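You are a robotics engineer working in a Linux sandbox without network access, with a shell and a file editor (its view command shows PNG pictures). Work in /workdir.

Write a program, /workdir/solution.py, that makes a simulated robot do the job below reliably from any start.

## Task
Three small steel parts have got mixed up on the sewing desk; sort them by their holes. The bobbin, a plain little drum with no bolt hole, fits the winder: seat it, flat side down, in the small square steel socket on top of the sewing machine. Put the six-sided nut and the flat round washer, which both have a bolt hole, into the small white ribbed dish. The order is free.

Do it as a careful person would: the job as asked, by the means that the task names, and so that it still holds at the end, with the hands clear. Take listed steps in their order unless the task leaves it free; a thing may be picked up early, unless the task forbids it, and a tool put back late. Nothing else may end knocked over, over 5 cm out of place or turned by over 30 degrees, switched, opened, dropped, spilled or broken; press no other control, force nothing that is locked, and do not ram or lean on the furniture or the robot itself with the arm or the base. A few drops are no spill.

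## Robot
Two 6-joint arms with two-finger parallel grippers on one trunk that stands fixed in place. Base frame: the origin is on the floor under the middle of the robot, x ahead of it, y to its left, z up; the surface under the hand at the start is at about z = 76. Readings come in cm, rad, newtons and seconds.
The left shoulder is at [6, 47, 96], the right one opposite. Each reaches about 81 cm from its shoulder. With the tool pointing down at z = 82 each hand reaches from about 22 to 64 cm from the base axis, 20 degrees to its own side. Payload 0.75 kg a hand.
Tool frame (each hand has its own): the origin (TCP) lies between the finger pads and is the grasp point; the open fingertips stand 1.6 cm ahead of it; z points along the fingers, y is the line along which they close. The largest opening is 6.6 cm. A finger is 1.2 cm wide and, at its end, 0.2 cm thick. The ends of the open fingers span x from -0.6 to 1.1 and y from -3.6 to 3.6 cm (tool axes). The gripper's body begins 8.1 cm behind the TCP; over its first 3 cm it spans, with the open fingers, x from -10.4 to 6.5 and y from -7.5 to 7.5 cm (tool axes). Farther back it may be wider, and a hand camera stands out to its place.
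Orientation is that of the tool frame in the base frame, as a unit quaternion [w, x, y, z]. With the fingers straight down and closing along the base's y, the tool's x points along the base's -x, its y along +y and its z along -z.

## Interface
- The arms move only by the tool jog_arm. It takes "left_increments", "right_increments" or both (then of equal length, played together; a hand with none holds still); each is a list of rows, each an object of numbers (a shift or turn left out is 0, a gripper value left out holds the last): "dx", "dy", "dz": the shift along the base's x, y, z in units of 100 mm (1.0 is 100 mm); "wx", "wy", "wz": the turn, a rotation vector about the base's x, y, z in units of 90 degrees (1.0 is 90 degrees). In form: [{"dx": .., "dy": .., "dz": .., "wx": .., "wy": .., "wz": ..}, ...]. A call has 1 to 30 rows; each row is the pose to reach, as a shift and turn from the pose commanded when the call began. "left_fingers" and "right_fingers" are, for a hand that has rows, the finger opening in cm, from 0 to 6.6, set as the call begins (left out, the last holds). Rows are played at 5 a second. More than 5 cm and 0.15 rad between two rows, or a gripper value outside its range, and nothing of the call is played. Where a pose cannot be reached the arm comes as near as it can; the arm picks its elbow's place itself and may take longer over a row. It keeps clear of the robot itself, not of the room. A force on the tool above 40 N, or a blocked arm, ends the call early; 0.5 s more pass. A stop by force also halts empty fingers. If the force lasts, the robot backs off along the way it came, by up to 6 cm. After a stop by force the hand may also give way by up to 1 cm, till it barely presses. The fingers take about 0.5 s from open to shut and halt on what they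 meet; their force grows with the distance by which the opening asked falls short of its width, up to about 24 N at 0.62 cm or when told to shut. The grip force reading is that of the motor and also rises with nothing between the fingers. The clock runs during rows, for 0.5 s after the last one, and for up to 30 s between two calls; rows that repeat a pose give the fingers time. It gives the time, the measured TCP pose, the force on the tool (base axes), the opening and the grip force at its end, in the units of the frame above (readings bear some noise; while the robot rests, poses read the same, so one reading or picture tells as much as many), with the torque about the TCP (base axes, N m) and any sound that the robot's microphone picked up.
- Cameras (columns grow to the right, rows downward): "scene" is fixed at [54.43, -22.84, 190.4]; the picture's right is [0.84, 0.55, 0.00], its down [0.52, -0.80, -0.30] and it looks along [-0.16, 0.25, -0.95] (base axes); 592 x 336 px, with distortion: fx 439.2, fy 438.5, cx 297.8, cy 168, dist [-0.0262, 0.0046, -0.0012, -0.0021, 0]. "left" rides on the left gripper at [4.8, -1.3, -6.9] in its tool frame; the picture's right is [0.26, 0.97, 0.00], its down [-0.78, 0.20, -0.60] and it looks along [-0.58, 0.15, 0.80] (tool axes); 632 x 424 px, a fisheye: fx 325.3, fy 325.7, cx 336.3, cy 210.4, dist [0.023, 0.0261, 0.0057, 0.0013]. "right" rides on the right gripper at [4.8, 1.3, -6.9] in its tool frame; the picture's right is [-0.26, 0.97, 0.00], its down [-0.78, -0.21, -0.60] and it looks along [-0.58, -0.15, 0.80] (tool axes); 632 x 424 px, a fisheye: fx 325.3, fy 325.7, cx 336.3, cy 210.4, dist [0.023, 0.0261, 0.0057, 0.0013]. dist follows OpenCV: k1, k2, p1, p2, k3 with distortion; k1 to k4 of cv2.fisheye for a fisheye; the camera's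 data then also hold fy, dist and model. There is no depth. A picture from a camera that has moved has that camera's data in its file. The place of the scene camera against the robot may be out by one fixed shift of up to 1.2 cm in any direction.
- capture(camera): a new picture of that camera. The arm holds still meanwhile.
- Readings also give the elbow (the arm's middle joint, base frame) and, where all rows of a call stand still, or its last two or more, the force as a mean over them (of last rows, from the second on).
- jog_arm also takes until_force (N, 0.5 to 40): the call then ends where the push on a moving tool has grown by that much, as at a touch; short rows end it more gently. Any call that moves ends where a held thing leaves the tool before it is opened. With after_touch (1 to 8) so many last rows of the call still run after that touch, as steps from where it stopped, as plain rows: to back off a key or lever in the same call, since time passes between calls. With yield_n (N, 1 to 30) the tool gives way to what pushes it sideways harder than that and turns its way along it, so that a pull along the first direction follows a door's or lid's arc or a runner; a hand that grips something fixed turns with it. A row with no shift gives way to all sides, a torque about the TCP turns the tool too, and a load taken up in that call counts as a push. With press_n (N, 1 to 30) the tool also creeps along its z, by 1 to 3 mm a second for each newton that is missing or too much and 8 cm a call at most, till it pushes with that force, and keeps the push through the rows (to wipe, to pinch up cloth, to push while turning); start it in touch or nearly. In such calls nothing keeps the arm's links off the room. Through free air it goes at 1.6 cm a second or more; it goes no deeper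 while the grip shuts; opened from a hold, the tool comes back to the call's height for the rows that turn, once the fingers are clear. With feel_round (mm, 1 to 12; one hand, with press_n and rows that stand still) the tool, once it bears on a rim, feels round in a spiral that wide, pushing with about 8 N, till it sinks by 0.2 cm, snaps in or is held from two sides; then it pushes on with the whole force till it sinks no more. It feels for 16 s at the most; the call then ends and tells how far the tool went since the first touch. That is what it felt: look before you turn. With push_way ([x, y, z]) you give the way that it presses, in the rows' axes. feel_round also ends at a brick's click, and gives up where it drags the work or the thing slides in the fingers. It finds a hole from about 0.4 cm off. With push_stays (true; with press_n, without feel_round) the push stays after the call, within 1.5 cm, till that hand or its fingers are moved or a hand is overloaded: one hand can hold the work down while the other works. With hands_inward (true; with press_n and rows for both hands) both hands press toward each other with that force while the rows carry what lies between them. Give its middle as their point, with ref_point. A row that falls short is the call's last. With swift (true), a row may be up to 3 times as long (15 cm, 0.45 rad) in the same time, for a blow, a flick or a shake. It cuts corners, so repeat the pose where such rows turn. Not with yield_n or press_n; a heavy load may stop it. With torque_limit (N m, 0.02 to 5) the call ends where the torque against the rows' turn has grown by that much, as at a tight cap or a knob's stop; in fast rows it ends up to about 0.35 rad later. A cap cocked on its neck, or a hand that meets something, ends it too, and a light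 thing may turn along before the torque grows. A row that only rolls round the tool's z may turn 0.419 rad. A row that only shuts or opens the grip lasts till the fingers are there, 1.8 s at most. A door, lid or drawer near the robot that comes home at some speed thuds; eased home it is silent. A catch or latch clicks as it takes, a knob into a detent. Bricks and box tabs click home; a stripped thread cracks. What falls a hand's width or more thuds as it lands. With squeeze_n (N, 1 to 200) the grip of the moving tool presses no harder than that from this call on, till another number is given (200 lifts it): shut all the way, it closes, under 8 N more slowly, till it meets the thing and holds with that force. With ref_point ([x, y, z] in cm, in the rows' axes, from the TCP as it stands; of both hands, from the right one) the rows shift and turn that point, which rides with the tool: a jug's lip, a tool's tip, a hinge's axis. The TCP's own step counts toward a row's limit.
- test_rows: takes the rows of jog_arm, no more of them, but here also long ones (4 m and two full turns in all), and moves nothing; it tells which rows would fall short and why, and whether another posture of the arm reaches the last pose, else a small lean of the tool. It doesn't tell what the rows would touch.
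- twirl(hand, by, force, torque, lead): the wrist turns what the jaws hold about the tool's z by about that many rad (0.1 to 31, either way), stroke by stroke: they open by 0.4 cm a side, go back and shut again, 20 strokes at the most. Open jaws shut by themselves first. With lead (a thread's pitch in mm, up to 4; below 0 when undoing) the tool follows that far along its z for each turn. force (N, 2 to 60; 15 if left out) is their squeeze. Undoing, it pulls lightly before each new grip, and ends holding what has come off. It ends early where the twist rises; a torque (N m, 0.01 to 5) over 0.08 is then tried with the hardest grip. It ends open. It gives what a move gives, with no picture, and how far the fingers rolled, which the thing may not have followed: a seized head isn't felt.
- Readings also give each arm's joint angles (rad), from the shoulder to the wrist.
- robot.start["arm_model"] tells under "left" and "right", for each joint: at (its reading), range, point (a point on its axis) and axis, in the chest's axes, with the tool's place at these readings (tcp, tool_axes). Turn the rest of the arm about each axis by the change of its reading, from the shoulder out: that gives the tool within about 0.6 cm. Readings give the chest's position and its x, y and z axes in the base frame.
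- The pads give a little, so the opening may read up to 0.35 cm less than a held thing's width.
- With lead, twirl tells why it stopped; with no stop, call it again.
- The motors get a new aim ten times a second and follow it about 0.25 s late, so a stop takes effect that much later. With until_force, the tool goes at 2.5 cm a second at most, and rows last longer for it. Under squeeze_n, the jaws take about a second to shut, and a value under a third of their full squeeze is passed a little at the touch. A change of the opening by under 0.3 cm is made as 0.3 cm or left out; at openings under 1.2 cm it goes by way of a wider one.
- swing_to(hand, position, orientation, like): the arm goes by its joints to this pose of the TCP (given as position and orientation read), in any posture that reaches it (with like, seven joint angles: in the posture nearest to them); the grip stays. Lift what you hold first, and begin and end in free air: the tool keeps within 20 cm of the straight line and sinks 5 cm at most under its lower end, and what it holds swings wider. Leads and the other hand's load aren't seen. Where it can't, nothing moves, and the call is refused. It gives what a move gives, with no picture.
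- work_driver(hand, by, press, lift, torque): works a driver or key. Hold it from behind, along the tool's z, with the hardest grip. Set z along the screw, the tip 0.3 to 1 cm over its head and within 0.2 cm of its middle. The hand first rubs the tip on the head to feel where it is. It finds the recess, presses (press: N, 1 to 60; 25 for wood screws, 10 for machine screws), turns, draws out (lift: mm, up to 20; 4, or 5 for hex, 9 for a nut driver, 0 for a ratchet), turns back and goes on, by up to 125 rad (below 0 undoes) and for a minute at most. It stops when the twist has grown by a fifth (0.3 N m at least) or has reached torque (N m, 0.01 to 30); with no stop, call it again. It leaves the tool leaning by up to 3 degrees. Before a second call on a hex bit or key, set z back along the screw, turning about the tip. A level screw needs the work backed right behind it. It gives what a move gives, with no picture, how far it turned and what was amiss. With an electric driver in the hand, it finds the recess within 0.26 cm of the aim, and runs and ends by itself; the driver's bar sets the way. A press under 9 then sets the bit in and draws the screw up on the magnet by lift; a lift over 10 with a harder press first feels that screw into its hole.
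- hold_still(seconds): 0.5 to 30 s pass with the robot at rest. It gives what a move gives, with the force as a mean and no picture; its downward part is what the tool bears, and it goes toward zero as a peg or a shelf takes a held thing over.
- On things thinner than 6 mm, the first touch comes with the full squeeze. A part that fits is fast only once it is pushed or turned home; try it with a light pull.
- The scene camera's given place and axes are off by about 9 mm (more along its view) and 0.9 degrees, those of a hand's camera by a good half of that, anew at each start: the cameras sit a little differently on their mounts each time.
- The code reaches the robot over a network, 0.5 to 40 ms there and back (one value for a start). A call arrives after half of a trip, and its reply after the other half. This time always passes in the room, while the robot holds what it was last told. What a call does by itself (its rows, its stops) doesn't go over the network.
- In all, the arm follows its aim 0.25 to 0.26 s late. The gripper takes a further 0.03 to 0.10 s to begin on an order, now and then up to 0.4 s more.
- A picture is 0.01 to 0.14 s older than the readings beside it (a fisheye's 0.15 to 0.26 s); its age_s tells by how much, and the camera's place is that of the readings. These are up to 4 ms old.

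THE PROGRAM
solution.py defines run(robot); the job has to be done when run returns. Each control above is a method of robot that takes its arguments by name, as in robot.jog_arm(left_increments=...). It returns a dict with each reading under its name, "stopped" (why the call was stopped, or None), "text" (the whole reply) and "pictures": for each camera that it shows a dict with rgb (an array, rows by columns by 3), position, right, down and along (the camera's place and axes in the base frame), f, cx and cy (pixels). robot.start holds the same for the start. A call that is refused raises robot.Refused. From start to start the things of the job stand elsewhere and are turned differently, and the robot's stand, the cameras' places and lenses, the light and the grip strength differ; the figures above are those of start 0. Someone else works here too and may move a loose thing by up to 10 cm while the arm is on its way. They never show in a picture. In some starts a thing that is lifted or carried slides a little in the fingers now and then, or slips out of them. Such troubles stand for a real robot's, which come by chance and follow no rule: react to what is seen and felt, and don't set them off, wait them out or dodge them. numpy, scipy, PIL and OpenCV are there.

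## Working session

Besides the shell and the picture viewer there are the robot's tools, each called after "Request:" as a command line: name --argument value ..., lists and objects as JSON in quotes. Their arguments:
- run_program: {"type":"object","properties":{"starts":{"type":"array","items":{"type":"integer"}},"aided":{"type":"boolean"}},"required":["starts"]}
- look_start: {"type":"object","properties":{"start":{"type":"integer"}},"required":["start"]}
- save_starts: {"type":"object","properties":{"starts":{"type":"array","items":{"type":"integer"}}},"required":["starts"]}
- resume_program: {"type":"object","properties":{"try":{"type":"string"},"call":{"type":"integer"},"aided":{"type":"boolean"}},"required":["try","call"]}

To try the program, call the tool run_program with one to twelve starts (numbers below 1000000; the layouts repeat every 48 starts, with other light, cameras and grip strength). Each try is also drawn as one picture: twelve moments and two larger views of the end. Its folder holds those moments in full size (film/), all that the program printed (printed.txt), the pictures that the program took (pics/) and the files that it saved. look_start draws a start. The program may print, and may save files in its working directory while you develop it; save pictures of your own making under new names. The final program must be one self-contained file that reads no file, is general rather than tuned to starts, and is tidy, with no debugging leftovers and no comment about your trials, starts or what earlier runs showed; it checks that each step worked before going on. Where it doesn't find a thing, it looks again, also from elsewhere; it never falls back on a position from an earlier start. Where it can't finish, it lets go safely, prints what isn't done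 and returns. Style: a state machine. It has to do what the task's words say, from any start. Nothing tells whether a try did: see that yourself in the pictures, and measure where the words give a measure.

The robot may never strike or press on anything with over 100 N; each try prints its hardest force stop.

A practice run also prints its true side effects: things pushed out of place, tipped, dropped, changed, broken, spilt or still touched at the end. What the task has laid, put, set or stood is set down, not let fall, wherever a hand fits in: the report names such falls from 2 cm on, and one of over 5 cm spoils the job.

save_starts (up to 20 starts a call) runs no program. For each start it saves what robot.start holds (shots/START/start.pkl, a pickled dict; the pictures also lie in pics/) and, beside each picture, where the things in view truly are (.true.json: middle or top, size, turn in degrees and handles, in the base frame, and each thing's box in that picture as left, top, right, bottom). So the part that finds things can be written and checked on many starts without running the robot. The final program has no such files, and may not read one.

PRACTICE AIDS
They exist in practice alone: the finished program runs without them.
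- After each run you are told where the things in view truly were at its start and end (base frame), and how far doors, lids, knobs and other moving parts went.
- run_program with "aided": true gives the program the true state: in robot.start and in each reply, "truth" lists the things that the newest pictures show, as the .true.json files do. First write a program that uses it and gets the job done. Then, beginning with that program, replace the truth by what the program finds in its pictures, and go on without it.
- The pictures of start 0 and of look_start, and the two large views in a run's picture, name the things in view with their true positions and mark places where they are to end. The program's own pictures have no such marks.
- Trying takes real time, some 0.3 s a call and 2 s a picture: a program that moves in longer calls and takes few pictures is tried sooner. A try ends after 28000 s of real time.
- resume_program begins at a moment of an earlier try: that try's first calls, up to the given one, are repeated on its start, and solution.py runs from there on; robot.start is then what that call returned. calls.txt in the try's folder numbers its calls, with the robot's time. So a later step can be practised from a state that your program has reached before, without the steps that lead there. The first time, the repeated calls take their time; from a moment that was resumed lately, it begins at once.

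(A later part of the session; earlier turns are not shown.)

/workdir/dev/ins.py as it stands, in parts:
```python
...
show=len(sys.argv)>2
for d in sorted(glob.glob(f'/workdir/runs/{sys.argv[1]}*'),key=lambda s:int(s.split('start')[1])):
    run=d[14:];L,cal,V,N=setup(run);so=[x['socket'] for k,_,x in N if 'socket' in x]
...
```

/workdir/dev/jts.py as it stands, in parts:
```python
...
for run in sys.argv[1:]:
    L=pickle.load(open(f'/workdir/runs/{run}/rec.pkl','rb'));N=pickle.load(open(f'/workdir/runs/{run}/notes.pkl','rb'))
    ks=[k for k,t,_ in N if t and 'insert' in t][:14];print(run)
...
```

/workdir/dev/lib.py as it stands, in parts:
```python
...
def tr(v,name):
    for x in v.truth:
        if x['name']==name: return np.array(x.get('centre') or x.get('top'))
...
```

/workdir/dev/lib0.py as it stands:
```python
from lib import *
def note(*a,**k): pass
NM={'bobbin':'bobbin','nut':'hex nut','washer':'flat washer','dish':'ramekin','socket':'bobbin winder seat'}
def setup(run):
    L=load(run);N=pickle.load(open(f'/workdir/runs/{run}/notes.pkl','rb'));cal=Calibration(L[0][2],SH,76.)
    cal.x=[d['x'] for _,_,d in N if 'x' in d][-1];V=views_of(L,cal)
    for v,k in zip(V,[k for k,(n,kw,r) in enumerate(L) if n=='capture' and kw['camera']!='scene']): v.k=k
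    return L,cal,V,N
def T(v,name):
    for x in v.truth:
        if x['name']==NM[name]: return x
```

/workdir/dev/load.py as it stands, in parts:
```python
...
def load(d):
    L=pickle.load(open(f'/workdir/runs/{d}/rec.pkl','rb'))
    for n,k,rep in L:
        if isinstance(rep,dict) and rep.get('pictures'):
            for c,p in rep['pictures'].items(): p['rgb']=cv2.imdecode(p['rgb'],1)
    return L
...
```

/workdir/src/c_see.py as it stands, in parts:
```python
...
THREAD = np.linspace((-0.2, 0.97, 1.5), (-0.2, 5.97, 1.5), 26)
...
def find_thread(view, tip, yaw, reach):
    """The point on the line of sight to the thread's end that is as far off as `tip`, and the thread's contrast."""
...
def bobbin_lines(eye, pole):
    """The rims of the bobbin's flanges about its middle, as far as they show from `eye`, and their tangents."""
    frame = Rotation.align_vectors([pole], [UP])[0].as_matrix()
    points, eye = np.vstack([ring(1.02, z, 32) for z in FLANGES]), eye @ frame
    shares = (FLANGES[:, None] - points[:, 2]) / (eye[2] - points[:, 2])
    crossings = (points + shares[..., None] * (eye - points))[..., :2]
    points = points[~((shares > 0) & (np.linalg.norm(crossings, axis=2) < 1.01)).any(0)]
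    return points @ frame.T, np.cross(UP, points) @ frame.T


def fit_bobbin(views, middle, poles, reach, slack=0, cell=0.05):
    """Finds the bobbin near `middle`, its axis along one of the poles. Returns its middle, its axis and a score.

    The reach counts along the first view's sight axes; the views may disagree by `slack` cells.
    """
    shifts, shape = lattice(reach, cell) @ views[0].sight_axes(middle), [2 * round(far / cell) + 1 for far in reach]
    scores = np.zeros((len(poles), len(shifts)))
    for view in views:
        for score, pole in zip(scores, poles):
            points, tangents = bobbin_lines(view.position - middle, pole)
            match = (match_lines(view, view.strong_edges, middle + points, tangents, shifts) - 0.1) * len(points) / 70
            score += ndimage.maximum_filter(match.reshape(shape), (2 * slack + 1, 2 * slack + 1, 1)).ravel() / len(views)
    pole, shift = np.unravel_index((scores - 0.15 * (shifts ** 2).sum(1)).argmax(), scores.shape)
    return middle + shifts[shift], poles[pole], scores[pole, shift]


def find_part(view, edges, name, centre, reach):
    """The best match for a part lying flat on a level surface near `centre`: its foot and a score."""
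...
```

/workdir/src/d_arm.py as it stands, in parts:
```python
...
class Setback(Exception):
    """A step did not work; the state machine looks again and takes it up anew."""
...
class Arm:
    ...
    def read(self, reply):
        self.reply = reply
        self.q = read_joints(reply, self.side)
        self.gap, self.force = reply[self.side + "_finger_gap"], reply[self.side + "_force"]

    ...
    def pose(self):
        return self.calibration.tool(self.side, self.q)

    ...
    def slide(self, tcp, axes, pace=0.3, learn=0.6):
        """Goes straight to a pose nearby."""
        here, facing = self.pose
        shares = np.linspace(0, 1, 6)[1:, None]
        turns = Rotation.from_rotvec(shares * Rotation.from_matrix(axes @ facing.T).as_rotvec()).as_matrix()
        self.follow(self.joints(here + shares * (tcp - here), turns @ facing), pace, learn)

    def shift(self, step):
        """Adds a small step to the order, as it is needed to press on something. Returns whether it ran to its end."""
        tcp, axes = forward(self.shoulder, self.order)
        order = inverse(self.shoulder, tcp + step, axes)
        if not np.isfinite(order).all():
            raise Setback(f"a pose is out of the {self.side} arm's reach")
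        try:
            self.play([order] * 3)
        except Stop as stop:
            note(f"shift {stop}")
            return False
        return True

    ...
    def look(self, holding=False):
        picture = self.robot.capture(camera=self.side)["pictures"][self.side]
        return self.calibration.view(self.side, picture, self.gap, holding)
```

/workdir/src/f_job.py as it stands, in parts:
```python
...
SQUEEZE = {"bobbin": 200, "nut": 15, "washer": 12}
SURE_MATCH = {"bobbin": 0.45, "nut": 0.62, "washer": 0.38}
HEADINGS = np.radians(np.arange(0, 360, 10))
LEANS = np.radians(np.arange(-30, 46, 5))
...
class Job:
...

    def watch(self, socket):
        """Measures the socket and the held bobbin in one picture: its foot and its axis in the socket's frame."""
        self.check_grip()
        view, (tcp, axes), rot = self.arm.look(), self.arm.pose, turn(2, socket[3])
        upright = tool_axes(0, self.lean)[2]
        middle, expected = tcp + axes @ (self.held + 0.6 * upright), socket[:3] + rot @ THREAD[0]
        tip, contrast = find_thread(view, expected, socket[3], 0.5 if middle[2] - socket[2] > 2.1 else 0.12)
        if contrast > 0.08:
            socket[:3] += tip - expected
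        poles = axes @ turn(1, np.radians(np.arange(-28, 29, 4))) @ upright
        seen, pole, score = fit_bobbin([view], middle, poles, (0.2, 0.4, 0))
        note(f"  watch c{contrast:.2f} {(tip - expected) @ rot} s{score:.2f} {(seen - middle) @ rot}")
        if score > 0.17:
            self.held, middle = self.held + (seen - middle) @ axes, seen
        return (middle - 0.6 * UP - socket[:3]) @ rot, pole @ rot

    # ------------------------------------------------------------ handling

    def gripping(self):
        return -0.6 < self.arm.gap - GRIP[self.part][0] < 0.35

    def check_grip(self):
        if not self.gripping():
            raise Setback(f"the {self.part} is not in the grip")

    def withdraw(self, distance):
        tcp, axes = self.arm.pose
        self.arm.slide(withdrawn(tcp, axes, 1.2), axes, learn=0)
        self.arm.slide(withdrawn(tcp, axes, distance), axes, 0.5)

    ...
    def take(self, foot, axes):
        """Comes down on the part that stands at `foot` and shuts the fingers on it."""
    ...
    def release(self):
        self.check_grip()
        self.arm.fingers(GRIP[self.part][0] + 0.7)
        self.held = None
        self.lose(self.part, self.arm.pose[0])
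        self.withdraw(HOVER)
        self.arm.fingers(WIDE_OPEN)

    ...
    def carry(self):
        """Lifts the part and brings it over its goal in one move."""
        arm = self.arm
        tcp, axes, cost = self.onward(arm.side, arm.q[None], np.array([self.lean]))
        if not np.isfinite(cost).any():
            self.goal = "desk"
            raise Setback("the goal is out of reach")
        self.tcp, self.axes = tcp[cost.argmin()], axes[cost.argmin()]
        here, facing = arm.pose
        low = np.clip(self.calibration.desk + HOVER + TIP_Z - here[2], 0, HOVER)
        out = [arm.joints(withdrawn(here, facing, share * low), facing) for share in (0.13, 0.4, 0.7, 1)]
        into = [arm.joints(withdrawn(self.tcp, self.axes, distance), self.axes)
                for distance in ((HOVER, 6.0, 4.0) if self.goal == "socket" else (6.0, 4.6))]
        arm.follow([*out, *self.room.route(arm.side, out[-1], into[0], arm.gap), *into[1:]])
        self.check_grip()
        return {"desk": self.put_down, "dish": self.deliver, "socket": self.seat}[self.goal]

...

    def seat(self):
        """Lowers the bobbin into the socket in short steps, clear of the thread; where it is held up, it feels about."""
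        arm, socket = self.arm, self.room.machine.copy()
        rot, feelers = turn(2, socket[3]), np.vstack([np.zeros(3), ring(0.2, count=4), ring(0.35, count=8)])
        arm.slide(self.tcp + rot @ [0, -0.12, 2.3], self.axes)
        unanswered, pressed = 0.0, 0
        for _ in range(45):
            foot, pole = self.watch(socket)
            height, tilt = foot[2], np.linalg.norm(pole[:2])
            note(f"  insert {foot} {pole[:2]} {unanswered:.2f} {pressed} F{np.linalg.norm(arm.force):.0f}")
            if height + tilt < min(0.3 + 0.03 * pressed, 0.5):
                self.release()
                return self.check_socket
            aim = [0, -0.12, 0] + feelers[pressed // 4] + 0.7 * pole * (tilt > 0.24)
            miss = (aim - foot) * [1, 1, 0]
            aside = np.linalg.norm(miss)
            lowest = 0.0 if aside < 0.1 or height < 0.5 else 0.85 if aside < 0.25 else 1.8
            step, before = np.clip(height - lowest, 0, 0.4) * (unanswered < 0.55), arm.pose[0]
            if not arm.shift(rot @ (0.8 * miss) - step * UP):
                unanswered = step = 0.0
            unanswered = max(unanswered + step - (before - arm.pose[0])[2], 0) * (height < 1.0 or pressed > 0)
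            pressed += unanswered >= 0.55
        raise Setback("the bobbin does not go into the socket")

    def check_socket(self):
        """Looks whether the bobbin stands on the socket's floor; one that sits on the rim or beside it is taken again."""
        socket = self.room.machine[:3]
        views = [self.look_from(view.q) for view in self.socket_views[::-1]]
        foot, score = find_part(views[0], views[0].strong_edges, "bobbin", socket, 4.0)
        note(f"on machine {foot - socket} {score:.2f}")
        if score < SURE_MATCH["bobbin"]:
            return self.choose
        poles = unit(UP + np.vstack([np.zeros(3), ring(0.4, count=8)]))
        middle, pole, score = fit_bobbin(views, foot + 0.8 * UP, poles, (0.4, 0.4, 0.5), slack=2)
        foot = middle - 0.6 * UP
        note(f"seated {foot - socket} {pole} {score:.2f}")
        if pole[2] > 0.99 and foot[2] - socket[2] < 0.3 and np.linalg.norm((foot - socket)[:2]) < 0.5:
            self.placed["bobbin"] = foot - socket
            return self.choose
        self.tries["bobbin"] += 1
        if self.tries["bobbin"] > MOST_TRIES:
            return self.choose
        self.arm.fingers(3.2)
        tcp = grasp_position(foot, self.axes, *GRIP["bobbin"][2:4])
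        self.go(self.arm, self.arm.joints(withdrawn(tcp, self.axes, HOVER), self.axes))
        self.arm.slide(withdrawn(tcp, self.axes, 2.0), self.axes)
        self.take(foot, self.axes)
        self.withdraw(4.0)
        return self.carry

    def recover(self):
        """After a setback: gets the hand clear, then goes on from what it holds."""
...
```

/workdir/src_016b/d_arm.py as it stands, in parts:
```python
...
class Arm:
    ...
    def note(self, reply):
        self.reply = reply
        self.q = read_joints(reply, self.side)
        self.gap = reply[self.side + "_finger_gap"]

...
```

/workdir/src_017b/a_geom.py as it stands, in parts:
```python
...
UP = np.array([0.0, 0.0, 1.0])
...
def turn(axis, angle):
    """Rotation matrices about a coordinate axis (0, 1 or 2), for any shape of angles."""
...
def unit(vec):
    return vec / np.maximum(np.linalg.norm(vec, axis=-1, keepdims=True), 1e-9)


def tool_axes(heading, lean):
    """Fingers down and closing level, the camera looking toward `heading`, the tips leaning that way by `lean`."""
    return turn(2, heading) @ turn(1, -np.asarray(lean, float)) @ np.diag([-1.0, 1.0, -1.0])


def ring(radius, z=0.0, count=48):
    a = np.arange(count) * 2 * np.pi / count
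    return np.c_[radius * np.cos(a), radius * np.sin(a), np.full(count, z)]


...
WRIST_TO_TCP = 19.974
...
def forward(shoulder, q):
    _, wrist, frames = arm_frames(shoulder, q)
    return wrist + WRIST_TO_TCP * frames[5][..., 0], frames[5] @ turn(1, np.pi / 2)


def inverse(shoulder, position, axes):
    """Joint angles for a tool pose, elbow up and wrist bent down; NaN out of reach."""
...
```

```bash
cd /workdir && cp -r src src_018 && python3 - <<'E'
def sub(f,a,b):
    s=open(f).read(); assert s.count(a)==1,(f,a[:50],s.count(a)); open(f,'w').write(s.replace(a,b))
C='src/c_see.py';J='src/f_job.py';A='src/d_arm.py'
sub(C,'np.linalg.norm(crossings, axis=2) < 1.01','np.linalg.norm(crossings, axis=2) < 1.08')
sub(C,'as far as they show from `eye`, and their tangents.','as far as they show apart from `eye`, and their tangents.')
sub(C,'''    The reach counts along the first view's sight axes; the views may disagree by `slack` cells.
''','''    The first pole is the likely one. The reach counts along the first view's sight axes, and the views may disagree
    by `slack` cells.
''')
sub(C,'''    scores = np.zeros((len(poles), len(shifts)))
''','''    scores = np.zeros((len(poles), len(shifts)))
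    scores[0] += 0.04
''')
sub(A,'''    def shift(self, step):
        """Adds a small step to the order, as it is needed to press on something. Returns whether it ran to its end."""
        tcp, axes = forward(self.shoulder, self.order)
        order = inverse(self.shoulder, tcp + step, axes)
''','''    def shift(self, step, swing=(0.0, 0.0, 0.0)):
        """Adds a small step to the order, as it is needed to press on something. Returns whether it ran to its end.

        `swing` is a further, level step that the wrist makes alone, which sticks less than the large joints do.
        """
        tcp, axes = forward(self.shoulder, self.order)
        tilt = np.cross(axes[:, 2], swing - UP * (swing @ axes[:, 2]) / axes[2, 2]) / WRIST_TO_TCP
        order = inverse(self.shoulder, tcp + step + swing, Rotation.from_rotvec(tilt).as_matrix() @ axes)
''')
s=open(J).read()
a=s.index('    def watch(');b=s.index('    # ------------------------------------------------------------ handling')
s=s[:a]+'''    def watch(self, socket):
        """Measures the held bobbin and, by the thread, the socket: the bobbin's foot and axis in the socket's frame."""
        self.check_grip()
        view, (tcp, axes), rot = self.arm.look(), self.arm.pose, turn(2, socket[3])
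        upright = tool_axes(0, self.lean)[2]
        middle = tcp + axes @ (self.held + 0.6 * upright)
        poles = axes @ turn(1, np.radians(sorted(range(-28, 29, 4), key=abs))) @ upright
        seen, pole, score = fit_bobbin([view], middle, poles, (0.2, 0.4, 0))
        expected = socket[:3] + rot @ THREAD[0]
        tip, contrast = find_thread(view, expected, socket[3], 0.5 if middle[2] - socket[2] > 2.1 else 0.12)
        note(f"  watch c{contrast:.2f} {(tip - expected) @ rot} s{score:.2f} {(seen - middle) @ rot}")
        if score > 0.14:
            self.held, middle = self.held + (seen - middle) @ axes, seen
        if contrast > 0.08 and pole[2] > 0.98:
            socket[:3] += tip - expected
        return (middle - 0.6 * UP - socket[:3]) @ rot, pole @ rot

'''+s[b:]
a=s.index('    def seat(');b=s.index('    def check_socket(')
s=s[:a]+'''    def line_up(self):
        self.arm.slide(self.tcp + turn(2, self.room.machine[3]) @ [0, -0.2, 2.3], self.axes)
        return self.seat

    def seat(self):
        """Lowers the bobbin in short steps, past the thread and into the socket; where it is held up, it feels about."""
        arm, socket = self.arm, self.room.machine.copy()
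        unanswered, pressed, waited = 0.0, 0, 0
        while pressed < 3 * len(FEELERS) and waited < 40:
            foot, pole = self.watch(socket)
            height, tilt = foot[2], np.linalg.norm(pole[:2])
            aim = [0, -0.2 if height > 1.3 else -0.03, 0] + FEELERS[pressed // 3] + pole * (tilt > 0.1)
            miss = (aim - foot) * [1, 1, 0]
            aside = np.linalg.norm(miss) - 0.02 * max(waited - 5, 0)
            note(f"  insert {foot} {pole[:2]} {unanswered:.2f} {pressed} F{np.linalg.norm(arm.force):.0f}")
            if height - tilt < min(0.3 + 0.03 * pressed, 0.45) and (tilt < 0.1 or aside < 0.1):
                break
            lowest = tilt if aside < 0.1 or height < 0.5 else 1.1 if aside < 0.2 else 1.9
            step, before = np.clip(height - lowest, 0, 0.4) * (unanswered < 0.55), arm.pose[0]
            if not arm.shift(-step * UP, turn(2, socket[3]) @ (0.8 * miss)):
                unanswered = step = 0.0
            unanswered = max(unanswered + step - (before - arm.pose[0])[2], 0) * (height < 1.0 or pressed > 0)
            pressed, waited = pressed + (unanswered >= 0.55), waited + 1
        if height > 1.0:
            self.goal = "desk"
            raise Setback("the bobbin does not go into the socket")
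        self.release()
        return self.check_socket

'''+s[b:]
open(J,'w').write(s)
sub(J,'"socket": self.seat}[self.goal]','"socket": self.line_up}[self.goal]')
sub(J,'HEADINGS = ','''FEELERS = np.array([(0, 0, 0), (0, 0.2, 0), (0.2, 0.1, 0), (-0.2, 0.1, 0), (0, -0.2, 0), (0.35, 0, 0), (-0.35, 0, 0)])
HEADINGS = ''')
sub(J,'''        self.take(foot, self.axes)
        self.withdraw(4.0)
''','''        self.take(foot, self.axes)
        if off_centre < 0.6:
            return self.seat
        self.withdraw(4.0)
''')
sub(J,'''        if pole[2] > 0.99 and foot[2] - socket[2] < 0.3 and np.linalg.norm((foot - socket)[:2]) < 0.5:''','''        off_centre = np.linalg.norm((foot - socket)[:2])
        if pole[2] > 0.99 and foot[2] - socket[2] < 0.3 and off_centre < 0.5:''')
sub(J,'while pressed < 3 * len(FEELERS) and waited < 40:','for waited in range(3 * len(FEELERS) + 15):')
sub(J,'unanswered, pressed, waited = 0.0, 0, 0','unanswered, pressed = 0.0, 0')
sub(J,'pressed, waited = pressed + (unanswered >= 0.55), waited + 1','pressed += unanswered >= 0.55')
sub(J,'FEELERS[pressed // 3]','FEELERS[pressed // 3 % len(FEELERS)]')
E
cd dev; cat > t38.py <<'E'
from lib0 import *
for d in sorted(sum([glob.glob(f'/workdir/runs/{p}_start*') for p in sys.argv[1:]],[])):
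    run=d[14:]
    if 'seated' not in open(d+'/notes.txt').read(): continue
    L,cal,V,N=setup(run);so=[x['socket'] for k,_,x in N if 'socket' in x][-1]
    for k,t,_ in N:
        if t and t.startswith('seated'):
            W=[v for v in V if v.k<=k][-3:];foot,s0=find_part(W[0],W[0].strong_edges,'bobbin',so[:3],4.0)
            a=fit_bobbin(W,foot+.8*UP,[UP],(.4,.4,.5),2);b=fit_bobbin(W,foot+.8*UP,unit(UP+ring(.4,count=8)),(.4,.4,.5),2)
            print(run,k,'t',T(W[-1],'bobbin')['tilt'],'pres %.2f'%s0,'up',a[0]-.6*UP-so[:3],'%.2f'%a[2],'tilted',b[0]-.6*UP-so[:3],b[1],'%.2f'%b[2],'margin %.2f'%(a[2]-b[2]),flush=True)
E
python3 t38.py 017 018
```

```text
017_start10 137 t 0 pres 0.69 up [-0.03 -0.04  0.09] 0.40 tilted [-0.11 -0.09  0.21] [0.26 0.26 0.93] 0.24 margin 0.15
017_start12 130 t 0 pres 0.69 up [-0.1  -0.12  0.06] 0.40 tilted [-0.24 -0.09  0.16] [0.37 0.   0.93] 0.26 margin 0.14
017_start13 259 t 0 pres 0.58 up [-0.09  0.2   0.11] 0.40 tilted [-0.25  0.19 -0.04] [0.37 0.   0.93] 0.27 margin 0.13
017_start23 142 t 22 pres 0.74 up [ 0.16 -0.07  0.15] 0.28 tilted [ 0.16 -0.2   0.31] [0.   0.37 0.93] 0.35 margin -0.07
017_start23 202 t 24 pres 0.65 up [ 0.16 -0.24  0.1 ] 0.22 tilted [ 0.17 -0.37  0.32] [0.   0.37 0.93] 0.30 margin -0.08
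017_start23 247 t 25 pres 0.69 up [-0.13 -0.14  0.19] 0.23 tilted [-0.07 -0.33  0.35] [0.   0.37 0.93] 0.33 margin -0.10
017_start4 135 t 0 pres 0.71 up [-0.17 -0.08 -0.12] 0.36 tilted [-0.27 -0.09 -0.07] [0.37 0.   0.93] 0.21 margin 0.14
017_start6 135 t 0 pres 0.71 up [-0.13  0.11  0.1 ] 0.35 tilted [-0.28  0.08 -0.09] [0.37 0.   0.93] 0.25 margin 0.10
017_start88 241 t 0 pres 0.70 up [-0.13 -0.03  0.01] 0.38 tilted [-0.31  0.02  0.19] [0.37 0.   0.93] 0.20 margin 0.18
017_start9 143 t 0 pres 0.74 up [-0.01 -0.03  0.06] 0.41 tilted [-0.08 -0.05 -0.09] [0.37 0.   0.93] 0.28 margin 0.14
018_start10 138 t 0 pres 0.70 up [ 0.02 -0.17  0.05] 0.41 tilted [-0.19 -0.18 -0.05] [0.37 0.   0.93] 0.25 margin 0.16
018_start16 155 t 21 pres 0.50 up [0.33 0.16 0.09] 0.22 tilted [ 0.32 -0.03  0.26] [0.   0.37 0.93] 0.30 margin -0.08
018_start16 232 t 0 pres 0.68 up [ 0.17  0.13 -0.01] 0.39 tilted [ 0.01 -0.03 -0.2 ] [0.37 0.   0.93] 0.23 margin 0.16
018_start17 146 t 0 pres 0.72 up [-0.06  0.1   0.05] 0.37 tilted [-0.28  0.03 -0.19] [0.37 0.   0.93] 0.27 margin 0.10
018_start18 134 t 20 pres 0.69 up [0.22 0.1  0.14] 0.26 tilted [0.17 0.02 0.3 ] [0.   0.37 0.93] 0.36 margin -0.10
018_start18 251 t 0 pres 0.72 up [-0.21  0.31 -0.11] 0.31 tilted [-0.26  0.22  0.61] [0.37 0.   0.93] 0.23 margin 0.08
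018_start20 126 t 0 pres 0.64 up [-0.08  0.03 -0.  ] 0.36 tilted [-0.34 -0.02 -0.08] [0.37 0.   0.93] 0.23 margin 0.13
018_start21 142 t 0 pres 0.72 up [-0.04 -0.04  0.  ] 0.39 tilted [-0.01 -0.11  0.17] [-0.26  0.26  0.93] 0.23 margin 0.17
018_start22 159 t 0 pres 0.66 up [-0.13 -0.2   0.1 ] 0.38 tilted [-0.28 -0.24 -0.08] [0.37 0.   0.93] 0.24 margin 0.14
018_start23 131 t 0 pres 0.71 up [ 0.05 -0.2   0.05] 0.38 tilted [-0.17 -0.28 -0.23] [0.37 0.   0.93] 0.27 margin 0.11
018_start40 124 t 0 pres 0.66 up [-0.19  0.03  0.01] 0.37 tilted [-0.3   0.1   0.18] [0.37 0.   0.93] 0.21 margin 0.16
018_start5 148 t 0 pres 0.73 up [ 0.05 -0.04  0.01] 0.39 tilted [-0.19 -0.03  0.17] [0.37 0.   0.93] 0.27 margin 0.13
```

```bash
cd /workdir && sed -i 's/"bobbin": 0.45, "nut": 0.62/"bobbin": 0.42, "nut": 0.6/' src/f_job.py && ./build.sh dev/rec.py && python3 -c "import solution" && cat > dev/stat.py <<'E'
from lib0 import *
# compact insertion log: true foot per step
for d in sorted(glob.glob(f'/workdir/runs/{sys.argv[1]}*'),key=lambda s:int(s.split('start')[1])):
    L=pickle.load(open(d+'/rec.pkl','rb'));N=pickle.load(open(d+'/notes.pkl','rb'));so=[x['socket'] for k,_,x in N if 'socket' in x]
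    if not so: continue
    Rm=turn(2,so[-1][3]);tr=lambda r,n:[x for x in r.get('truth',[]) if x['name']==NM[n]];S=[tr(r,'socket')[0]['top'] for _,_,r in L if isinstance(r,dict) and tr(r,'socket')][-1]
    o=d.split('start')[1]+' lean '+[t for k,t,_ in N if t and t.startswith('down')][-1].split()[-1]+':'
    for k,t,_ in N:
        if t and ('insert' in t or 'seated' in t) and tr(L[k][2],'bobbin'):
            b=tr(L[k][2],'bobbin')[0];p=(np.array(b['centre'])-S-.6*UP)@Rm;o+=' %s%.0f,%.0f,%.0f%s'%('=>' if 'seated' in t else '',*(p*10+.01),'t%d'%b['tilt'] if b['tilt']>3 else '')
    print(o.replace('-0,','0,'))
E
mv dev/stat.py dev/path.py; cd dev; python3 path.py 018 | cut -c1-250
```

```text
5 lean 35: 0,-2,23 2,-4,23 1,-3,14 0,-2,7 0,-1,1 =>1,-1,0
10 lean 40: -2,-2,22 0,-3,18 1,-3,15 1,-3,7 1,-4,7 0,-2,5t13 0,-1,2t12 0,-2,2t9 0,-2,1t9 0,-2,1t9 =>1,-2,0
16 lean -25: 1,-1,24 2,-2,22 2,-3,18 2,-3,12 1,-3,10 1,-4,7 1,-4,7 1,-4,7 1,-4,7 0,-3,7 0,-3,6t4 -1,-2,6t8 -1,-2,6t8 -1,-2,6t8 -1,-2,6t8 1,-3,6t8 2,-3,6t8 2,-3,6t8 3,-4,6t8 3,-4,6t8 3,-4,6t8 2,-2,4t19 =>3,-2,3t21 1,-3,26t23 2,-3,21t23 1,1,13t23 1,0,1
17 lean 30: 0,-3,22 2,-5,21 1,-3,8 1,-3,7 1,-3,7 1,-3,7 1,-3,7 1,-3,7 1,-3,7 1,-3,7 1,-2,7 3,-2,7 3,-2,7 3,-2,7 1,0,1 =>0,0,0
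18 lean -30: 0,-4,22 2,-5,22 1,-4,11 2,-2,5t13 2,-2,5t13 2,-2,5t14 2,-2,4t18 2,-2,4t21 2,-2,4t22 2,-2,3t22 =>2,-1,3t20 0,-2,26t22 2,-2,19t22 1,0,10t21 0,-1,9t21 0,-1,9t21 0,-1,9t21 0,-1,9t21 0,-1,9t21 -1,-1,9t21 -1,-1,9t21 -1,-1,9t21 -1,0,11t21 -1,0,
20 lean 35: -1,-2,23 1,-2,23 1,-1,15 0,-1,7 0,0,2 =>0,0,0
21 lean 40: -2,0,24 0,0,22 -1,0,13 -2,0,6 -2,0,6 0,-2,11 0,-2,11 -1,-1,6 0,0,1 =>-1,-1,0
22 lean 40: 0,-2,21 2,-3,20 1,-3,13 1,-3,7 1,-3,7 1,-3,7 1,-3,7 0,-2,6t9 0,-1,3t17 0,-2,2t11 0,-2,2t10 0,-2,2t9 0,-2,2t9 =>0,-3,0
23 lean -25: -1,-2,22 1,-3,22 1,-2,17 1,-2,12 1,-2,5 1,-2,1 1,-3,0 =>1,-3,0
40 lean -20: 1,-1,25 1,0,21 1,-1,16 1,-1,11 1,-1,6 1,-1,3 =>1,-1,0
```

Request:
run_program --starts '[16,18,24,25,26,27,28,30,31,32]' --aided true

```text
start 16: the program ran to its end; ended at 291 s after 146 calls; force stops 0; side effects: none; picture: runs/019_start16/film.png
truly, at the start (base frame, cm): bobbin middle [31.6, 22.2, 76.6], turned -20.0 degrees; bobbin winder seat top [47.2, 13.0, 102.0], turned -90.0 degrees; hex nut middle [34.4, -2.7, 76.4], turned 33.0 degrees; ramekin middle [48.5, -10.3, 78.3], turned 86.0 degrees; flat washer middle [38.1, -16.2, 76.1], turned 106.0 degrees; sewing machine run button middle [43.8, 38.0, 93.0], slid to -0.0 (shut 0.0, open 0.3); thread spool middle [33.0, 55.0, 78.2], turned -90.0 degrees; sewing machine middle [49.0, 25.0, 91.5], turned -90.0 degrees; battery charger middle [47.0, -40.0, 77.7], turned -90.0 degrees; flat battery middle [33.0, -29.0, 76.7], turned -90.0 degrees; sewing machine stitch dial middle [42.0, 12.5, 92.0], turned to 0.0 degrees (shut 0.0, open 180.0); blunt pencil middle [35.5, -66.5, 76.4], turned -86.0 degrees; flat battery middle [33.0, -25.0, 76.7], turned -82.0 degrees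; sewing machine winder lever middle [50.9, 9.5, 102.7], slid to 0.0 (shut 0.0, open 1.2)
truly, at the end (base frame, cm): bobbin middle [47.2, 13.0, 102.6], turned -160.0 degrees; bobbin winder seat top [47.2, 13.0, 102.0], turned -90.0 degrees; hex nut middle [47.9, -10.7, 77.3], turned 74.0 degrees; ramekin middle [48.5, -10.3, 78.3], turned 86.0 degrees; flat washer middle [49.1, -9.0, 76.9], turned 74.0 degrees; sewing machine run button middle [43.8, 38.0, 93.0], slid to -0.0 (shut 0.0, open 0.3); thread spool middle [33.0, 55.0, 78.2], turned -90.0 degrees; sewing machine middle [49.0, 25.0, 91.5], turned -90.0 degrees; battery charger middle [47.0, -40.0, 77.7], turned -90.0 degrees; flat battery middle [33.0, -29.0, 76.7], turned -90.0 degrees; sewing machine stitch dial middle [42.0, 12.5, 92.0], turned to 0.0 degrees (shut 0.0, open 180.0)
truly, parts that move: sewing machine run button slides from 0 (shut) to 3 (open) mm: -0 at the start, -0 to -0 on the way, -0 at the end; sewing machine stitch dial turns from 0 (shut) to 180 (open) degrees: 0 at the start, 0 to 0 on the way, 0 at the end; sewing machine winder lever slides from 0 (shut) to 12 (open) mm: 0 at the start, 0 to 0 on the way, 0 at the end; sewing machine handwheel turns from 0 (shut) to 360 (open) degrees: 0 at the start, 0 to 0 on the way, -0 at the end; sewing machine power switch slides from 0 (shut) to 12 (open) mm: -0 at the start, -0 to -0 on the way, -0 at the end

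start 18: the program ran to its end; ended at 289 s after 133 calls; force stops 0; side effects: none; picture: runs/019_start18/film.png
truly, at the start (base frame, cm): bobbin middle [40.3, 11.6, 76.6], turned -94.0 degrees; bobbin winder seat top [52.2, 13.0, 102.0], turned -90.0 degrees; hex nut middle [28.2, 1.9, 76.4], turned -177.0 degrees; ramekin middle [51.5, -15.4, 78.3], turned 11.0 degrees; flat washer middle [33.6, -15.9, 76.1], turned 70.0 degrees; sewing machine run button middle [48.8, 38.0, 93.0], slid to -0.0 (shut 0.0, open 0.3); thread spool middle [38.0, 55.0, 78.2], turned -90.0 degrees; sewing machine middle [54.0, 25.0, 91.5], turned -90.0 degrees; flat battery middle [38.0, -29.0, 76.7], turned -90.0 degrees
truly, at the end (base frame, cm): bobbin middle [52.3, 13.0, 102.6], turned 161.0 degrees; bobbin winder seat top [52.2, 13.0, 102.0], turned -90.0 degrees; hex nut middle [50.5, -15.7, 77.3], turned 80.0 degrees; ramekin middle [51.5, -15.4, 78.3], turned 11.0 degrees; sewing machine run button middle [48.9, 38.0, 93.0], slid to -0.0 (shut 0.0, open 0.3); thread spool middle [38.0, 55.0, 78.2], turned -90.0 degrees; sewing machine middle [54.0, 25.0, 91.5], turned -90.0 degrees; flat battery middle [38.0, -29.0, 76.7], turned -90.0 degrees
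truly, parts that move: sewing machine run button slides from 0 (shut) to 3 (open) mm: -0 at the start, -0 to -0 on the way, -0 at the end; sewing machine stitch dial turns from 0 (shut) to 180 (open) degrees: 0 at the start, 0 to 0 on the way, 0 at the end; sewing machine winder lever slides from 0 (shut) to 12 (open) mm: 0 at the start, 0 to 0 on the way, 0 at the end; sewing machine handwheel turns from 0 (shut) to 360 (open) degrees: 0 at the start, 0 to 0 on the way, -0 at the end; sewing machine power switch slides from 0 (shut) to 12 (open) mm: -0 at the start, -0 to -0 on the way, -0 at the end

start 24: the program ran to its end; ended at 293 s after 146 calls; force stops 0; side effects: none; picture: runs/019_start24/film.png
truly, at the start (base frame, cm): bobbin middle [34.1, -3.5, 76.6], turned 24.0 degrees; bobbin winder seat top [47.2, 8.0, 102.0], turned -90.0 degrees; hex nut middle [27.1, 1.2, 76.4], turned 18.0 degrees; ramekin middle [43.3, -5.6, 78.3], turned 12.0 degrees; flat washer middle [24.7, -11.8, 76.1], turned -52.0 degrees; thread spool middle [33.0, 50.0, 78.2], turned -90.0 degrees; flat battery middle [33.0, -34.0, 76.7], turned -90.0 degrees; battery charger middle [47.0, -45.0, 77.7], turned -90.0 degrees; flat battery middle [33.0, -30.0, 76.7], turned -82.0 degrees; sewing machine middle [49.0, 20.0, 91.5], turned -90.0 degrees
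truly, at the end (base frame, cm): bobbin middle [47.3, 8.1, 102.6], turned -32.0 degrees; bobbin winder seat top [47.2, 8.0, 102.0], turned -90.0 degrees; hex nut middle [43.4, -6.7, 77.4], turned -20.0 degrees; ramekin middle [43.2, -5.8, 78.3], turned 11.0 degrees; flat washer middle [43.4, -4.8, 76.9], turned -167.0 degrees; sewing machine run button middle [43.8, 33.0, 93.0], slid to -0.0 (shut 0.0, open 0.3); thread spool middle [33.0, 50.0, 78.2], turned -90.0 degrees; flat battery middle [33.0, -34.0, 76.7], turned -90.0 degrees; battery charger middle [47.0, -45.0, 77.7], turned -90.0 degrees; flat battery middle [33.0, -30.0, 76.7], turned -82.0 degrees; sewing machine middle [49.0, 20.0, 91.5], turned -90.0 degrees
truly, parts that move: sewing machine stitch dial turns from 0 (shut) to 180 (open) degrees: 0 at the start, 0 to 0 on the way, 0 at the end; sewing machine winder lever slides from 0 (shut) to 12 (open) mm: 0 at the start, 0 to 0 on the way, 0 at the end; sewing machine run button slides from 0 (shut) to 3 (open) mm: -0 at the start, -0 to -0 on the way, -0 at the end; sewing machine handwheel turns from 0 (shut) to 360 (open) degrees: 0 at the start, 0 to 0 on the way, 0 at the end; sewing machine power switch slides from 0 (shut) to 12 (open) mm: -0 at the start, -0 to -0 on the way, -0 at the end

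start 25: the program ran to its end; ended at 332 s after 143 calls; force stops 0; side effects: none; picture: runs/019_start25/film.png
truly, at the start (base frame, cm): bobbin middle [38.2, 22.3, 76.6], turned -113.0 degrees; bobbin winder seat top [57.2, 13.0, 102.0], turned -90.0 degrees; hex nut middle [36.9, 13.4, 76.4], turned -1.0 degrees; ramekin middle [55.1, -8.7, 78.3], turned 8.0 degrees; flat washer middle [43.9, -5.9, 76.1], turned 8.0 degrees; sewing machine stitch dial middle [52.0, 12.5, 92.0], turned to 0.0 degrees (shut 0.0, open 180.0); sewing machine winder lever middle [60.9, 9.5, 102.7], slid to 0.0 (shut 0.0, open 1.2); sewing machine handwheel middle [59.0, 5.8, 96.0], turned to 0.0 degrees (shut 0.0, open 360.0); sewing machine run button middle [53.8, 38.0, 93.0], slid to -0.0 (shut 0.0, open 0.3); sewing machine middle [59.0, 25.0, 91.5], turned -90.0 degrees; flat battery middle [43.0, -29.0, 76.7], turned -90.0 degrees
truly, at the end (base frame, cm): bobbin middle [57.1, 12.7, 102.6], turned -67.0 degrees; bobbin winder seat top [57.2, 13.0, 102.0], turned -90.0 degrees; hex nut middle [53.3, -9.9, 77.2], turned -19.0 degrees; ramekin middle [54.5, -8.8, 78.3], turned 9.0 degrees; flat washer middle [55.4, -7.8, 76.9], turned 10.0 degrees; sewing machine run button middle [53.8, 38.0, 93.0], slid to -0.0 (shut 0.0, open 0.3); thread spool middle [43.0, 55.0, 78.2], turned -90.0 degrees
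truly, parts that move: sewing machine stitch dial turns from 0 (shut) to 180 (open) degrees: 0 at the start, 0 to 0 on the way, 0 at the end; sewing machine winder lever slides from 0 (shut) to 12 (open) mm: 0 at the start, 0 to 0 on the way, 0 at the end; sewing machine handwheel turns from 0 (shut) to 360 (open) degrees: 0 at the start, 0 to 0 on the way, 0 at the end; sewing machine run button slides from 0 (shut) to 3 (open) mm: -0 at the start, -0 to -0 on the way, -0 at the end; sewing machine power switch slides from 0 (shut) to 12 (open) mm: -0 at the start, -0 to -0 on the way, -0 at the end

start 26: the program ran to its end; ended at 437 s after 213 calls; force stops 0; side effects: none; picture: runs/019_start26/film.png
truly, at the start (base frame, cm): bobbin middle [34.5, -5.5, 76.6], turned -117.0 degrees; bobbin winder seat top [47.2, 8.0, 102.0], turned -90.0 degrees; hex nut middle [37.4, -12.0, 76.4], turned -147.0 degrees; ramekin middle [45.3, -18.1, 78.3], turned -86.0 degrees; flat washer middle [24.5, -16.6, 76.1], turned 164.0 degrees; sewing machine run button middle [43.9, 33.0, 93.0], slid to -0.0 (shut 0.0, open 0.3); thread spool middle [33.0, 50.0, 78.2], turned -90.0 degrees; sewing machine winder lever middle [50.9, 4.5, 102.7], slid to 0.0 (shut 0.0, open 1.2); sewing machine handwheel middle [49.0, 0.8, 96.0], turned to 0.0 degrees (shut 0.0, open 360.0); sewing machine stitch dial middle [42.0, 7.5, 92.0], turned to 0.0 degrees (shut 0.0, open 180.0); sewing machine middle [49.0, 20.0, 91.5], turned -90.0 degrees
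truly, at the end (base frame, cm): bobbin middle [47.2, 7.9, 102.6], turned -145.0 degrees; bobbin winder seat top [47.2, 8.0, 102.0], turned -90.0 degrees; hex nut middle [41.3, -24.3, 77.2], turned -138.0 degrees; ramekin middle [41.6, -24.3, 78.3], turned -87.0 degrees; flat washer middle [43.2, -25.6, 76.9], turned 165.0 degrees; sewing machine run button middle [43.9, 33.0, 93.0], slid to -0.0 (shut 0.0, open 0.3); thread spool middle [33.0, 50.0, 78.2], turned -90.0 degrees; flat battery middle [33.0, -34.0, 76.7], turned -90.0 degrees; battery charger middle [47.0, -45.0, 77.7], turned -90.0 degrees; flat battery middle [33.0, -30.0, 76.7], turned -82.0 degrees; sewing machine middle [49.0, 20.0, 91.5], turned -90.0 degrees
truly, parts that move: sewing machine run button slides from 0 (shut) to 3 (open) mm: -0 at the start, -0 to -0 on the way, -0 at the end; sewing machine winder lever slides from 0 (shut) to 12 (open) mm: 0 at the start, 0 to 0 on the way, 0 at the end; sewing machine handwheel turns from 0 (shut) to 360 (open) degrees: 0 at the start, 0 to 0 on the way, -0 at the end; sewing machine stitch dial turns from 0 (shut) to 180 (open) degrees: 0 at the start, 0 to 0 on the way, 0 at the end; sewing machine power switch slides from 0 (shut) to 12 (open) mm: -0 at the start, -0 to -0 on the way, -0 at the end

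start 27: the program ran to its end; ended at 295 s after 141 calls; force stops 0; side effects: none; picture: runs/019_start27/film.png
truly, at the start (base frame, cm): bobbin middle [34.4, -6.1, 76.6], turned -41.0 degrees; bobbin winder seat top [52.2, 8.0, 102.0], turned -90.0 degrees; hex nut middle [36.6, -17.3, 76.4], turned 100.0 degrees; ramekin middle [52.0, -12.8, 78.3], turned 62.0 degrees; flat washer middle [41.1, -0.2, 76.1], turned 176.0 degrees; sewing machine run button middle [48.8, 33.0, 93.0], slid to -0.0 (shut 0.0, open 0.3); thread spool middle [38.0, 50.0, 78.2], turned -90.0 degrees; flat battery middle [38.0, -34.0, 76.7], turned -90.0 degrees; flat battery middle [38.0, -30.0, 76.7], turned -82.0 degrees; battery charger middle [52.0, -45.0, 77.7], turned -90.0 degrees
truly, at the end (base frame, cm): bobbin middle [52.3, 7.8, 102.6], turned -27.0 degrees; bobbin winder seat top [52.2, 8.0, 102.0], turned -90.0 degrees; hex nut middle [52.8, -10.7, 77.4], turned 18.0 degrees; ramekin middle [52.0, -12.8, 78.3], turned 62.0 degrees; flat washer middle [52.4, -12.5, 76.9], turned 172.0 degrees; sewing machine run button middle [48.9, 33.0, 93.0], slid to -0.0 (shut 0.0, open 0.3); thread spool middle [38.0, 50.0, 78.2], turned -90.0 degrees; flat battery middle [38.0, -34.0, 76.7], turned -90.0 degrees; flat battery middle [38.0, -30.0, 76.7], turned -82.0 degrees
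truly, parts that move: sewing machine run button slides from 0 (shut) to 3 (open) mm: -0 at the start, -0 to -0 on the way, -0 at the end; sewing machine stitch dial turns from 0 (shut) to 180 (open) degrees: 0 at the start, 0 to 0 on the way, 0 at the end; sewing machine winder lever slides from 0 (shut) to 12 (open) mm: 0 at the start, 0 to 0 on the way, 0 at the end; sewing machine handwheel turns from 0 (shut) to 360 (open) degrees: 0 at the start, 0 to 0 on the way, 0 at the end; sewing machine power switch slides from 0 (shut) to 12 (open) mm: -0 at the start, -0 to -0 on the way, -0 at the end

start 28: the program ran to its end; ended at 296 s after 133 calls; force stops 0; side effects: none; picture: runs/019_start28/film.png
truly, at the start (base frame, cm): bobbin middle [37.0, 17.9, 76.6], turned 31.0 degrees; bobbin winder seat top [52.2, 8.0, 102.0], turned -90.0 degrees; hex nut middle [36.8, 0.2, 76.4], turned 51.0 degrees; ramekin middle [50.6, -20.4, 78.3], turned -169.0 degrees; flat washer middle [42.0, -15.6, 76.1], turned 178.0 degrees; sewing machine run button middle [48.8, 33.0, 93.0], slid to -0.0 (shut 0.0, open 0.3); thread spool middle [38.0, 50.0, 78.2], turned -90.0 degrees; flat battery middle [38.0, -34.0, 76.7], turned -90.0 degrees; flat battery middle [38.0, -30.0, 76.7], turned -82.0 degrees; battery charger middle [52.0, -45.0, 77.7], turned -90.0 degrees
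truly, at the end (base frame, cm): bobbin middle [52.2, 7.8, 102.6], turned -111.0 degrees; bobbin winder seat top [52.2, 8.0, 102.0], turned -90.0 degrees; hex nut middle [50.9, -21.4, 77.3], turned 63.0 degrees; ramekin middle [50.6, -20.4, 78.3], turned -169.0 degrees; flat washer middle [50.5, -19.2, 76.9], turned 150.0 degrees; sewing machine run button middle [48.9, 33.0, 93.0], slid to -0.0 (shut 0.0, open 0.3); thread spool middle [38.0, 50.0, 78.2], turned -90.0 degrees; flat battery middle [38.0, -34.0, 76.7], turned -90.0 degrees; flat battery middle [38.0, -30.0, 76.7], turned -82.0 degrees
truly, parts that move: sewing machine run button slides from 0 (shut) to 3 (open) mm: -0 at the start, -0 to -0 on the way, -0 at the end; sewing machine stitch dial turns from 0 (shut) to 180 (open) degrees: 0 at the start, 0 to 0 on the way, 0 at the end; sewing machine winder lever slides from 0 (shut) to 12 (open) mm: 0 at the start, 0 to 0 on the way, 0 at the end; sewing machine handwheel turns from 0 (shut) to 360 (open) degrees: 0 at the start, 0 to 0 on the way, 0 at the end; sewing machine power switch slides from 0 (shut) to 12 (open) mm: -0 at the start, -0 to -0 on the way, -0 at the end

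start 30: the program ran to its end; ended at 298 s after 137 calls; force stops 0; side effects: none; picture: runs/019_start30/film.png
truly, at the start (base frame, cm): bobbin middle [34.9, 16.6, 76.6], turned -97.0 degrees; bobbin winder seat top [52.2, 8.0, 102.0], turned -90.0 degrees; hex nut middle [26.5, -14.2, 76.4], turned 163.0 degrees; ramekin middle [51.5, -4.4, 78.3], turned 81.0 degrees; flat washer middle [31.1, -0.6, 76.1], turned -7.0 degrees; sewing machine run button middle [48.8, 33.0, 93.0], slid to -0.0 (shut 0.0, open 0.3); thread spool middle [38.0, 50.0, 78.2], turned -90.0 degrees; flat battery middle [38.0, -34.0, 76.7], turned -90.0 degrees; flat battery middle [38.0, -30.0, 76.7], turned -82.0 degrees; battery charger middle [52.0, -45.0, 77.7], turned -90.0 degrees
truly, at the end (base frame, cm): bobbin middle [52.2, 8.1, 102.6], turned -79.0 degrees; bobbin winder seat top [52.2, 8.0, 102.0], turned -90.0 degrees; hex nut middle [51.4, -2.6, 77.4], turned 65.0 degrees; ramekin middle [51.1, -4.7, 78.3], turned 83.0 degrees; flat washer middle [51.3, -3.9, 76.9], turned -67.0 degrees; sewing machine run button middle [48.9, 33.0, 93.0], slid to -0.0 (shut 0.0, open 0.3); flat battery middle [38.0, -34.0, 76.7], turned -90.0 degrees; flat battery middle [38.0, -30.0, 76.7], turned -82.0 degrees
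truly, parts that move: sewing machine run button slides from 0 (shut) to 3 (open) mm: -0 at the start, -0 to -0 on the way, -0 at the end; sewing machine stitch dial turns from 0 (shut) to 180 (open) degrees: 0 at the start, 0 to 0 on the way, 0 at the end; sewing machine winder lever slides from 0 (shut) to 12 (open) mm: 0 at the start, 0 to 0 on the way, 0 at the end; sewing machine handwheel turns from 0 (shut) to 360 (open) degrees: 0 at the start, 0 to 0 on the way, -0 at the end; sewing machine power switch slides from 0 (shut) to 12 (open) mm: -0 at the start, -0 to -0 on the way, -0 at the end

start 31: the program ran to its end; ended at 310 s after 145 calls; force stops 0; side effects: none; picture: runs/019_start31/film.png
truly, at the start (base frame, cm): bobbin middle [33.8, 2.5, 76.6], turned -163.0 degrees; bobbin winder seat top [52.2, 13.0, 102.0], turned -90.0 degrees; hex nut middle [41.6, 7.4, 76.4], turned -84.0 degrees; ramekin middle [54.8, -14.6, 78.3], turned 91.0 degrees; flat washer middle [38.1, -2.1, 76.1], turned -108.0 degrees; sewing machine run button middle [48.8, 38.0, 93.0], slid to -0.0 (shut 0.0, open 0.3); thread spool middle [38.0, 55.0, 78.2], turned -90.0 degrees; sewing machine middle [54.0, 25.0, 91.5], turned -90.0 degrees; flat battery middle [38.0, -29.0, 76.7], turned -90.0 degrees; blunt pencil middle [40.5, -66.5, 76.4], turned -86.0 degrees
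truly, at the end (base frame, cm): bobbin middle [52.3, 13.1, 102.6], turned -142.0 degrees; bobbin winder seat top [52.2, 13.0, 102.0], turned -90.0 degrees; hex nut middle [55.8, -15.4, 77.4], turned -163.0 degrees; ramekin middle [54.8, -14.6, 78.3], turned 91.0 degrees; flat washer middle [55.3, -13.7, 76.9], turned -142.0 degrees; sewing machine run button middle [48.9, 38.0, 93.0], slid to -0.0 (shut 0.0, open 0.3); thread spool middle [38.0, 55.0, 78.2], turned -90.0 degrees; sewing machine middle [54.0, 25.0, 91.5], turned -90.0 degrees; flat battery middle [38.0, -29.0, 76.7], turned -90.0 degrees
truly, parts that move: sewing machine run button slides from 0 (shut) to 3 (open) mm: -0 at the start, -0 to -0 on the way, -0 at the end; sewing machine stitch dial turns from 0 (shut) to 180 (open) degrees: 0 at the start, 0 to 0 on the way, 0 at the end; sewing machine winder lever slides from 0 (shut) to 12 (open) mm: 0 at the start, 0 to 0 on the way, 0 at the end; sewing machine handwheel turns from 0 (shut) to 360 (open) degrees: 0 at the start, 0 to 0 on the way, 0 at the end; sewing machine power switch slides from 0 (shut) to 12 (open) mm: -0 at the start, -0 to -0 on the way, -0 at the end

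start 32: the program ran to its end; ended at 308 s after 146 calls; force stops 0; side effects: none; picture: runs/019_start32/film.png
truly, at the start (base frame, cm): bobbin middle [22.3, 4.3, 76.6], turned -110.0 degrees; bobbin winder seat top [47.2, 8.0, 102.0], turned -90.0 degrees; hex nut middle [26.2, 2.8, 76.4], turned 178.0 degrees; ramekin middle [48.6, -6.5, 78.3], turned 131.0 degrees; flat washer middle [31.7, 1.5, 76.1], turned 58.0 degrees; thread spool middle [33.0, 50.0, 78.2], turned -90.0 degrees; flat battery middle [33.0, -34.0, 76.7], turned -90.0 degrees; battery charger middle [47.0, -45.0, 77.7], turned -90.0 degrees; flat battery middle [33.0, -30.0, 76.7], turned -82.0 degrees; sewing machine middle [49.0, 20.0, 91.5], turned -90.0 degrees
truly, at the end (base frame, cm): bobbin middle [47.4, 7.8, 102.6], turned -80.0 degrees; bobbin winder seat top [47.2, 8.0, 102.0], turned -90.0 degrees; hex nut middle [48.7, -4.4, 77.4], turned 131.0 degrees; ramekin middle [48.4, -6.7, 78.3], turned 133.0 degrees; flat washer middle [48.5, -6.2, 76.9], turned 60.0 degrees; sewing machine run button middle [43.9, 33.0, 93.0], slid to -0.0 (shut 0.0, open 0.3); thread spool middle [33.0, 50.0, 78.2], turned -90.0 degrees; flat battery middle [33.0, -34.0, 76.7], turned -90.0 degrees; battery charger middle [47.0, -45.0, 77.7], turned -90.0 degrees; flat battery middle [33.0, -30.0, 76.7], turned -82.0 degrees; sewing machine middle [49.0, 20.0, 91.5], turned -90.0 degrees
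truly, parts that move: sewing machine stitch dial turns from 0 (shut) to 180 (open) degrees: 0 at the start, 0 to 0 on the way, 0 at the end; sewing machine winder lever slides from 0 (shut) to 12 (open) mm: 0 at the start, 0 to 0 on the way, 0 at the end; sewing machine run button slides from 0 (shut) to 3 (open) mm: -0 at the start, -0 to -0 on the way, -0 at the end; sewing machine handwheel turns from 0 (shut) to 360 (open) degrees: 0 at the start, 0 to 0 on the way, -0 at the end; sewing machine power switch slides from 0 (shut) to 12 (open) mm: -0 at the start, -0 to -0 on the way, -0 at the end
```

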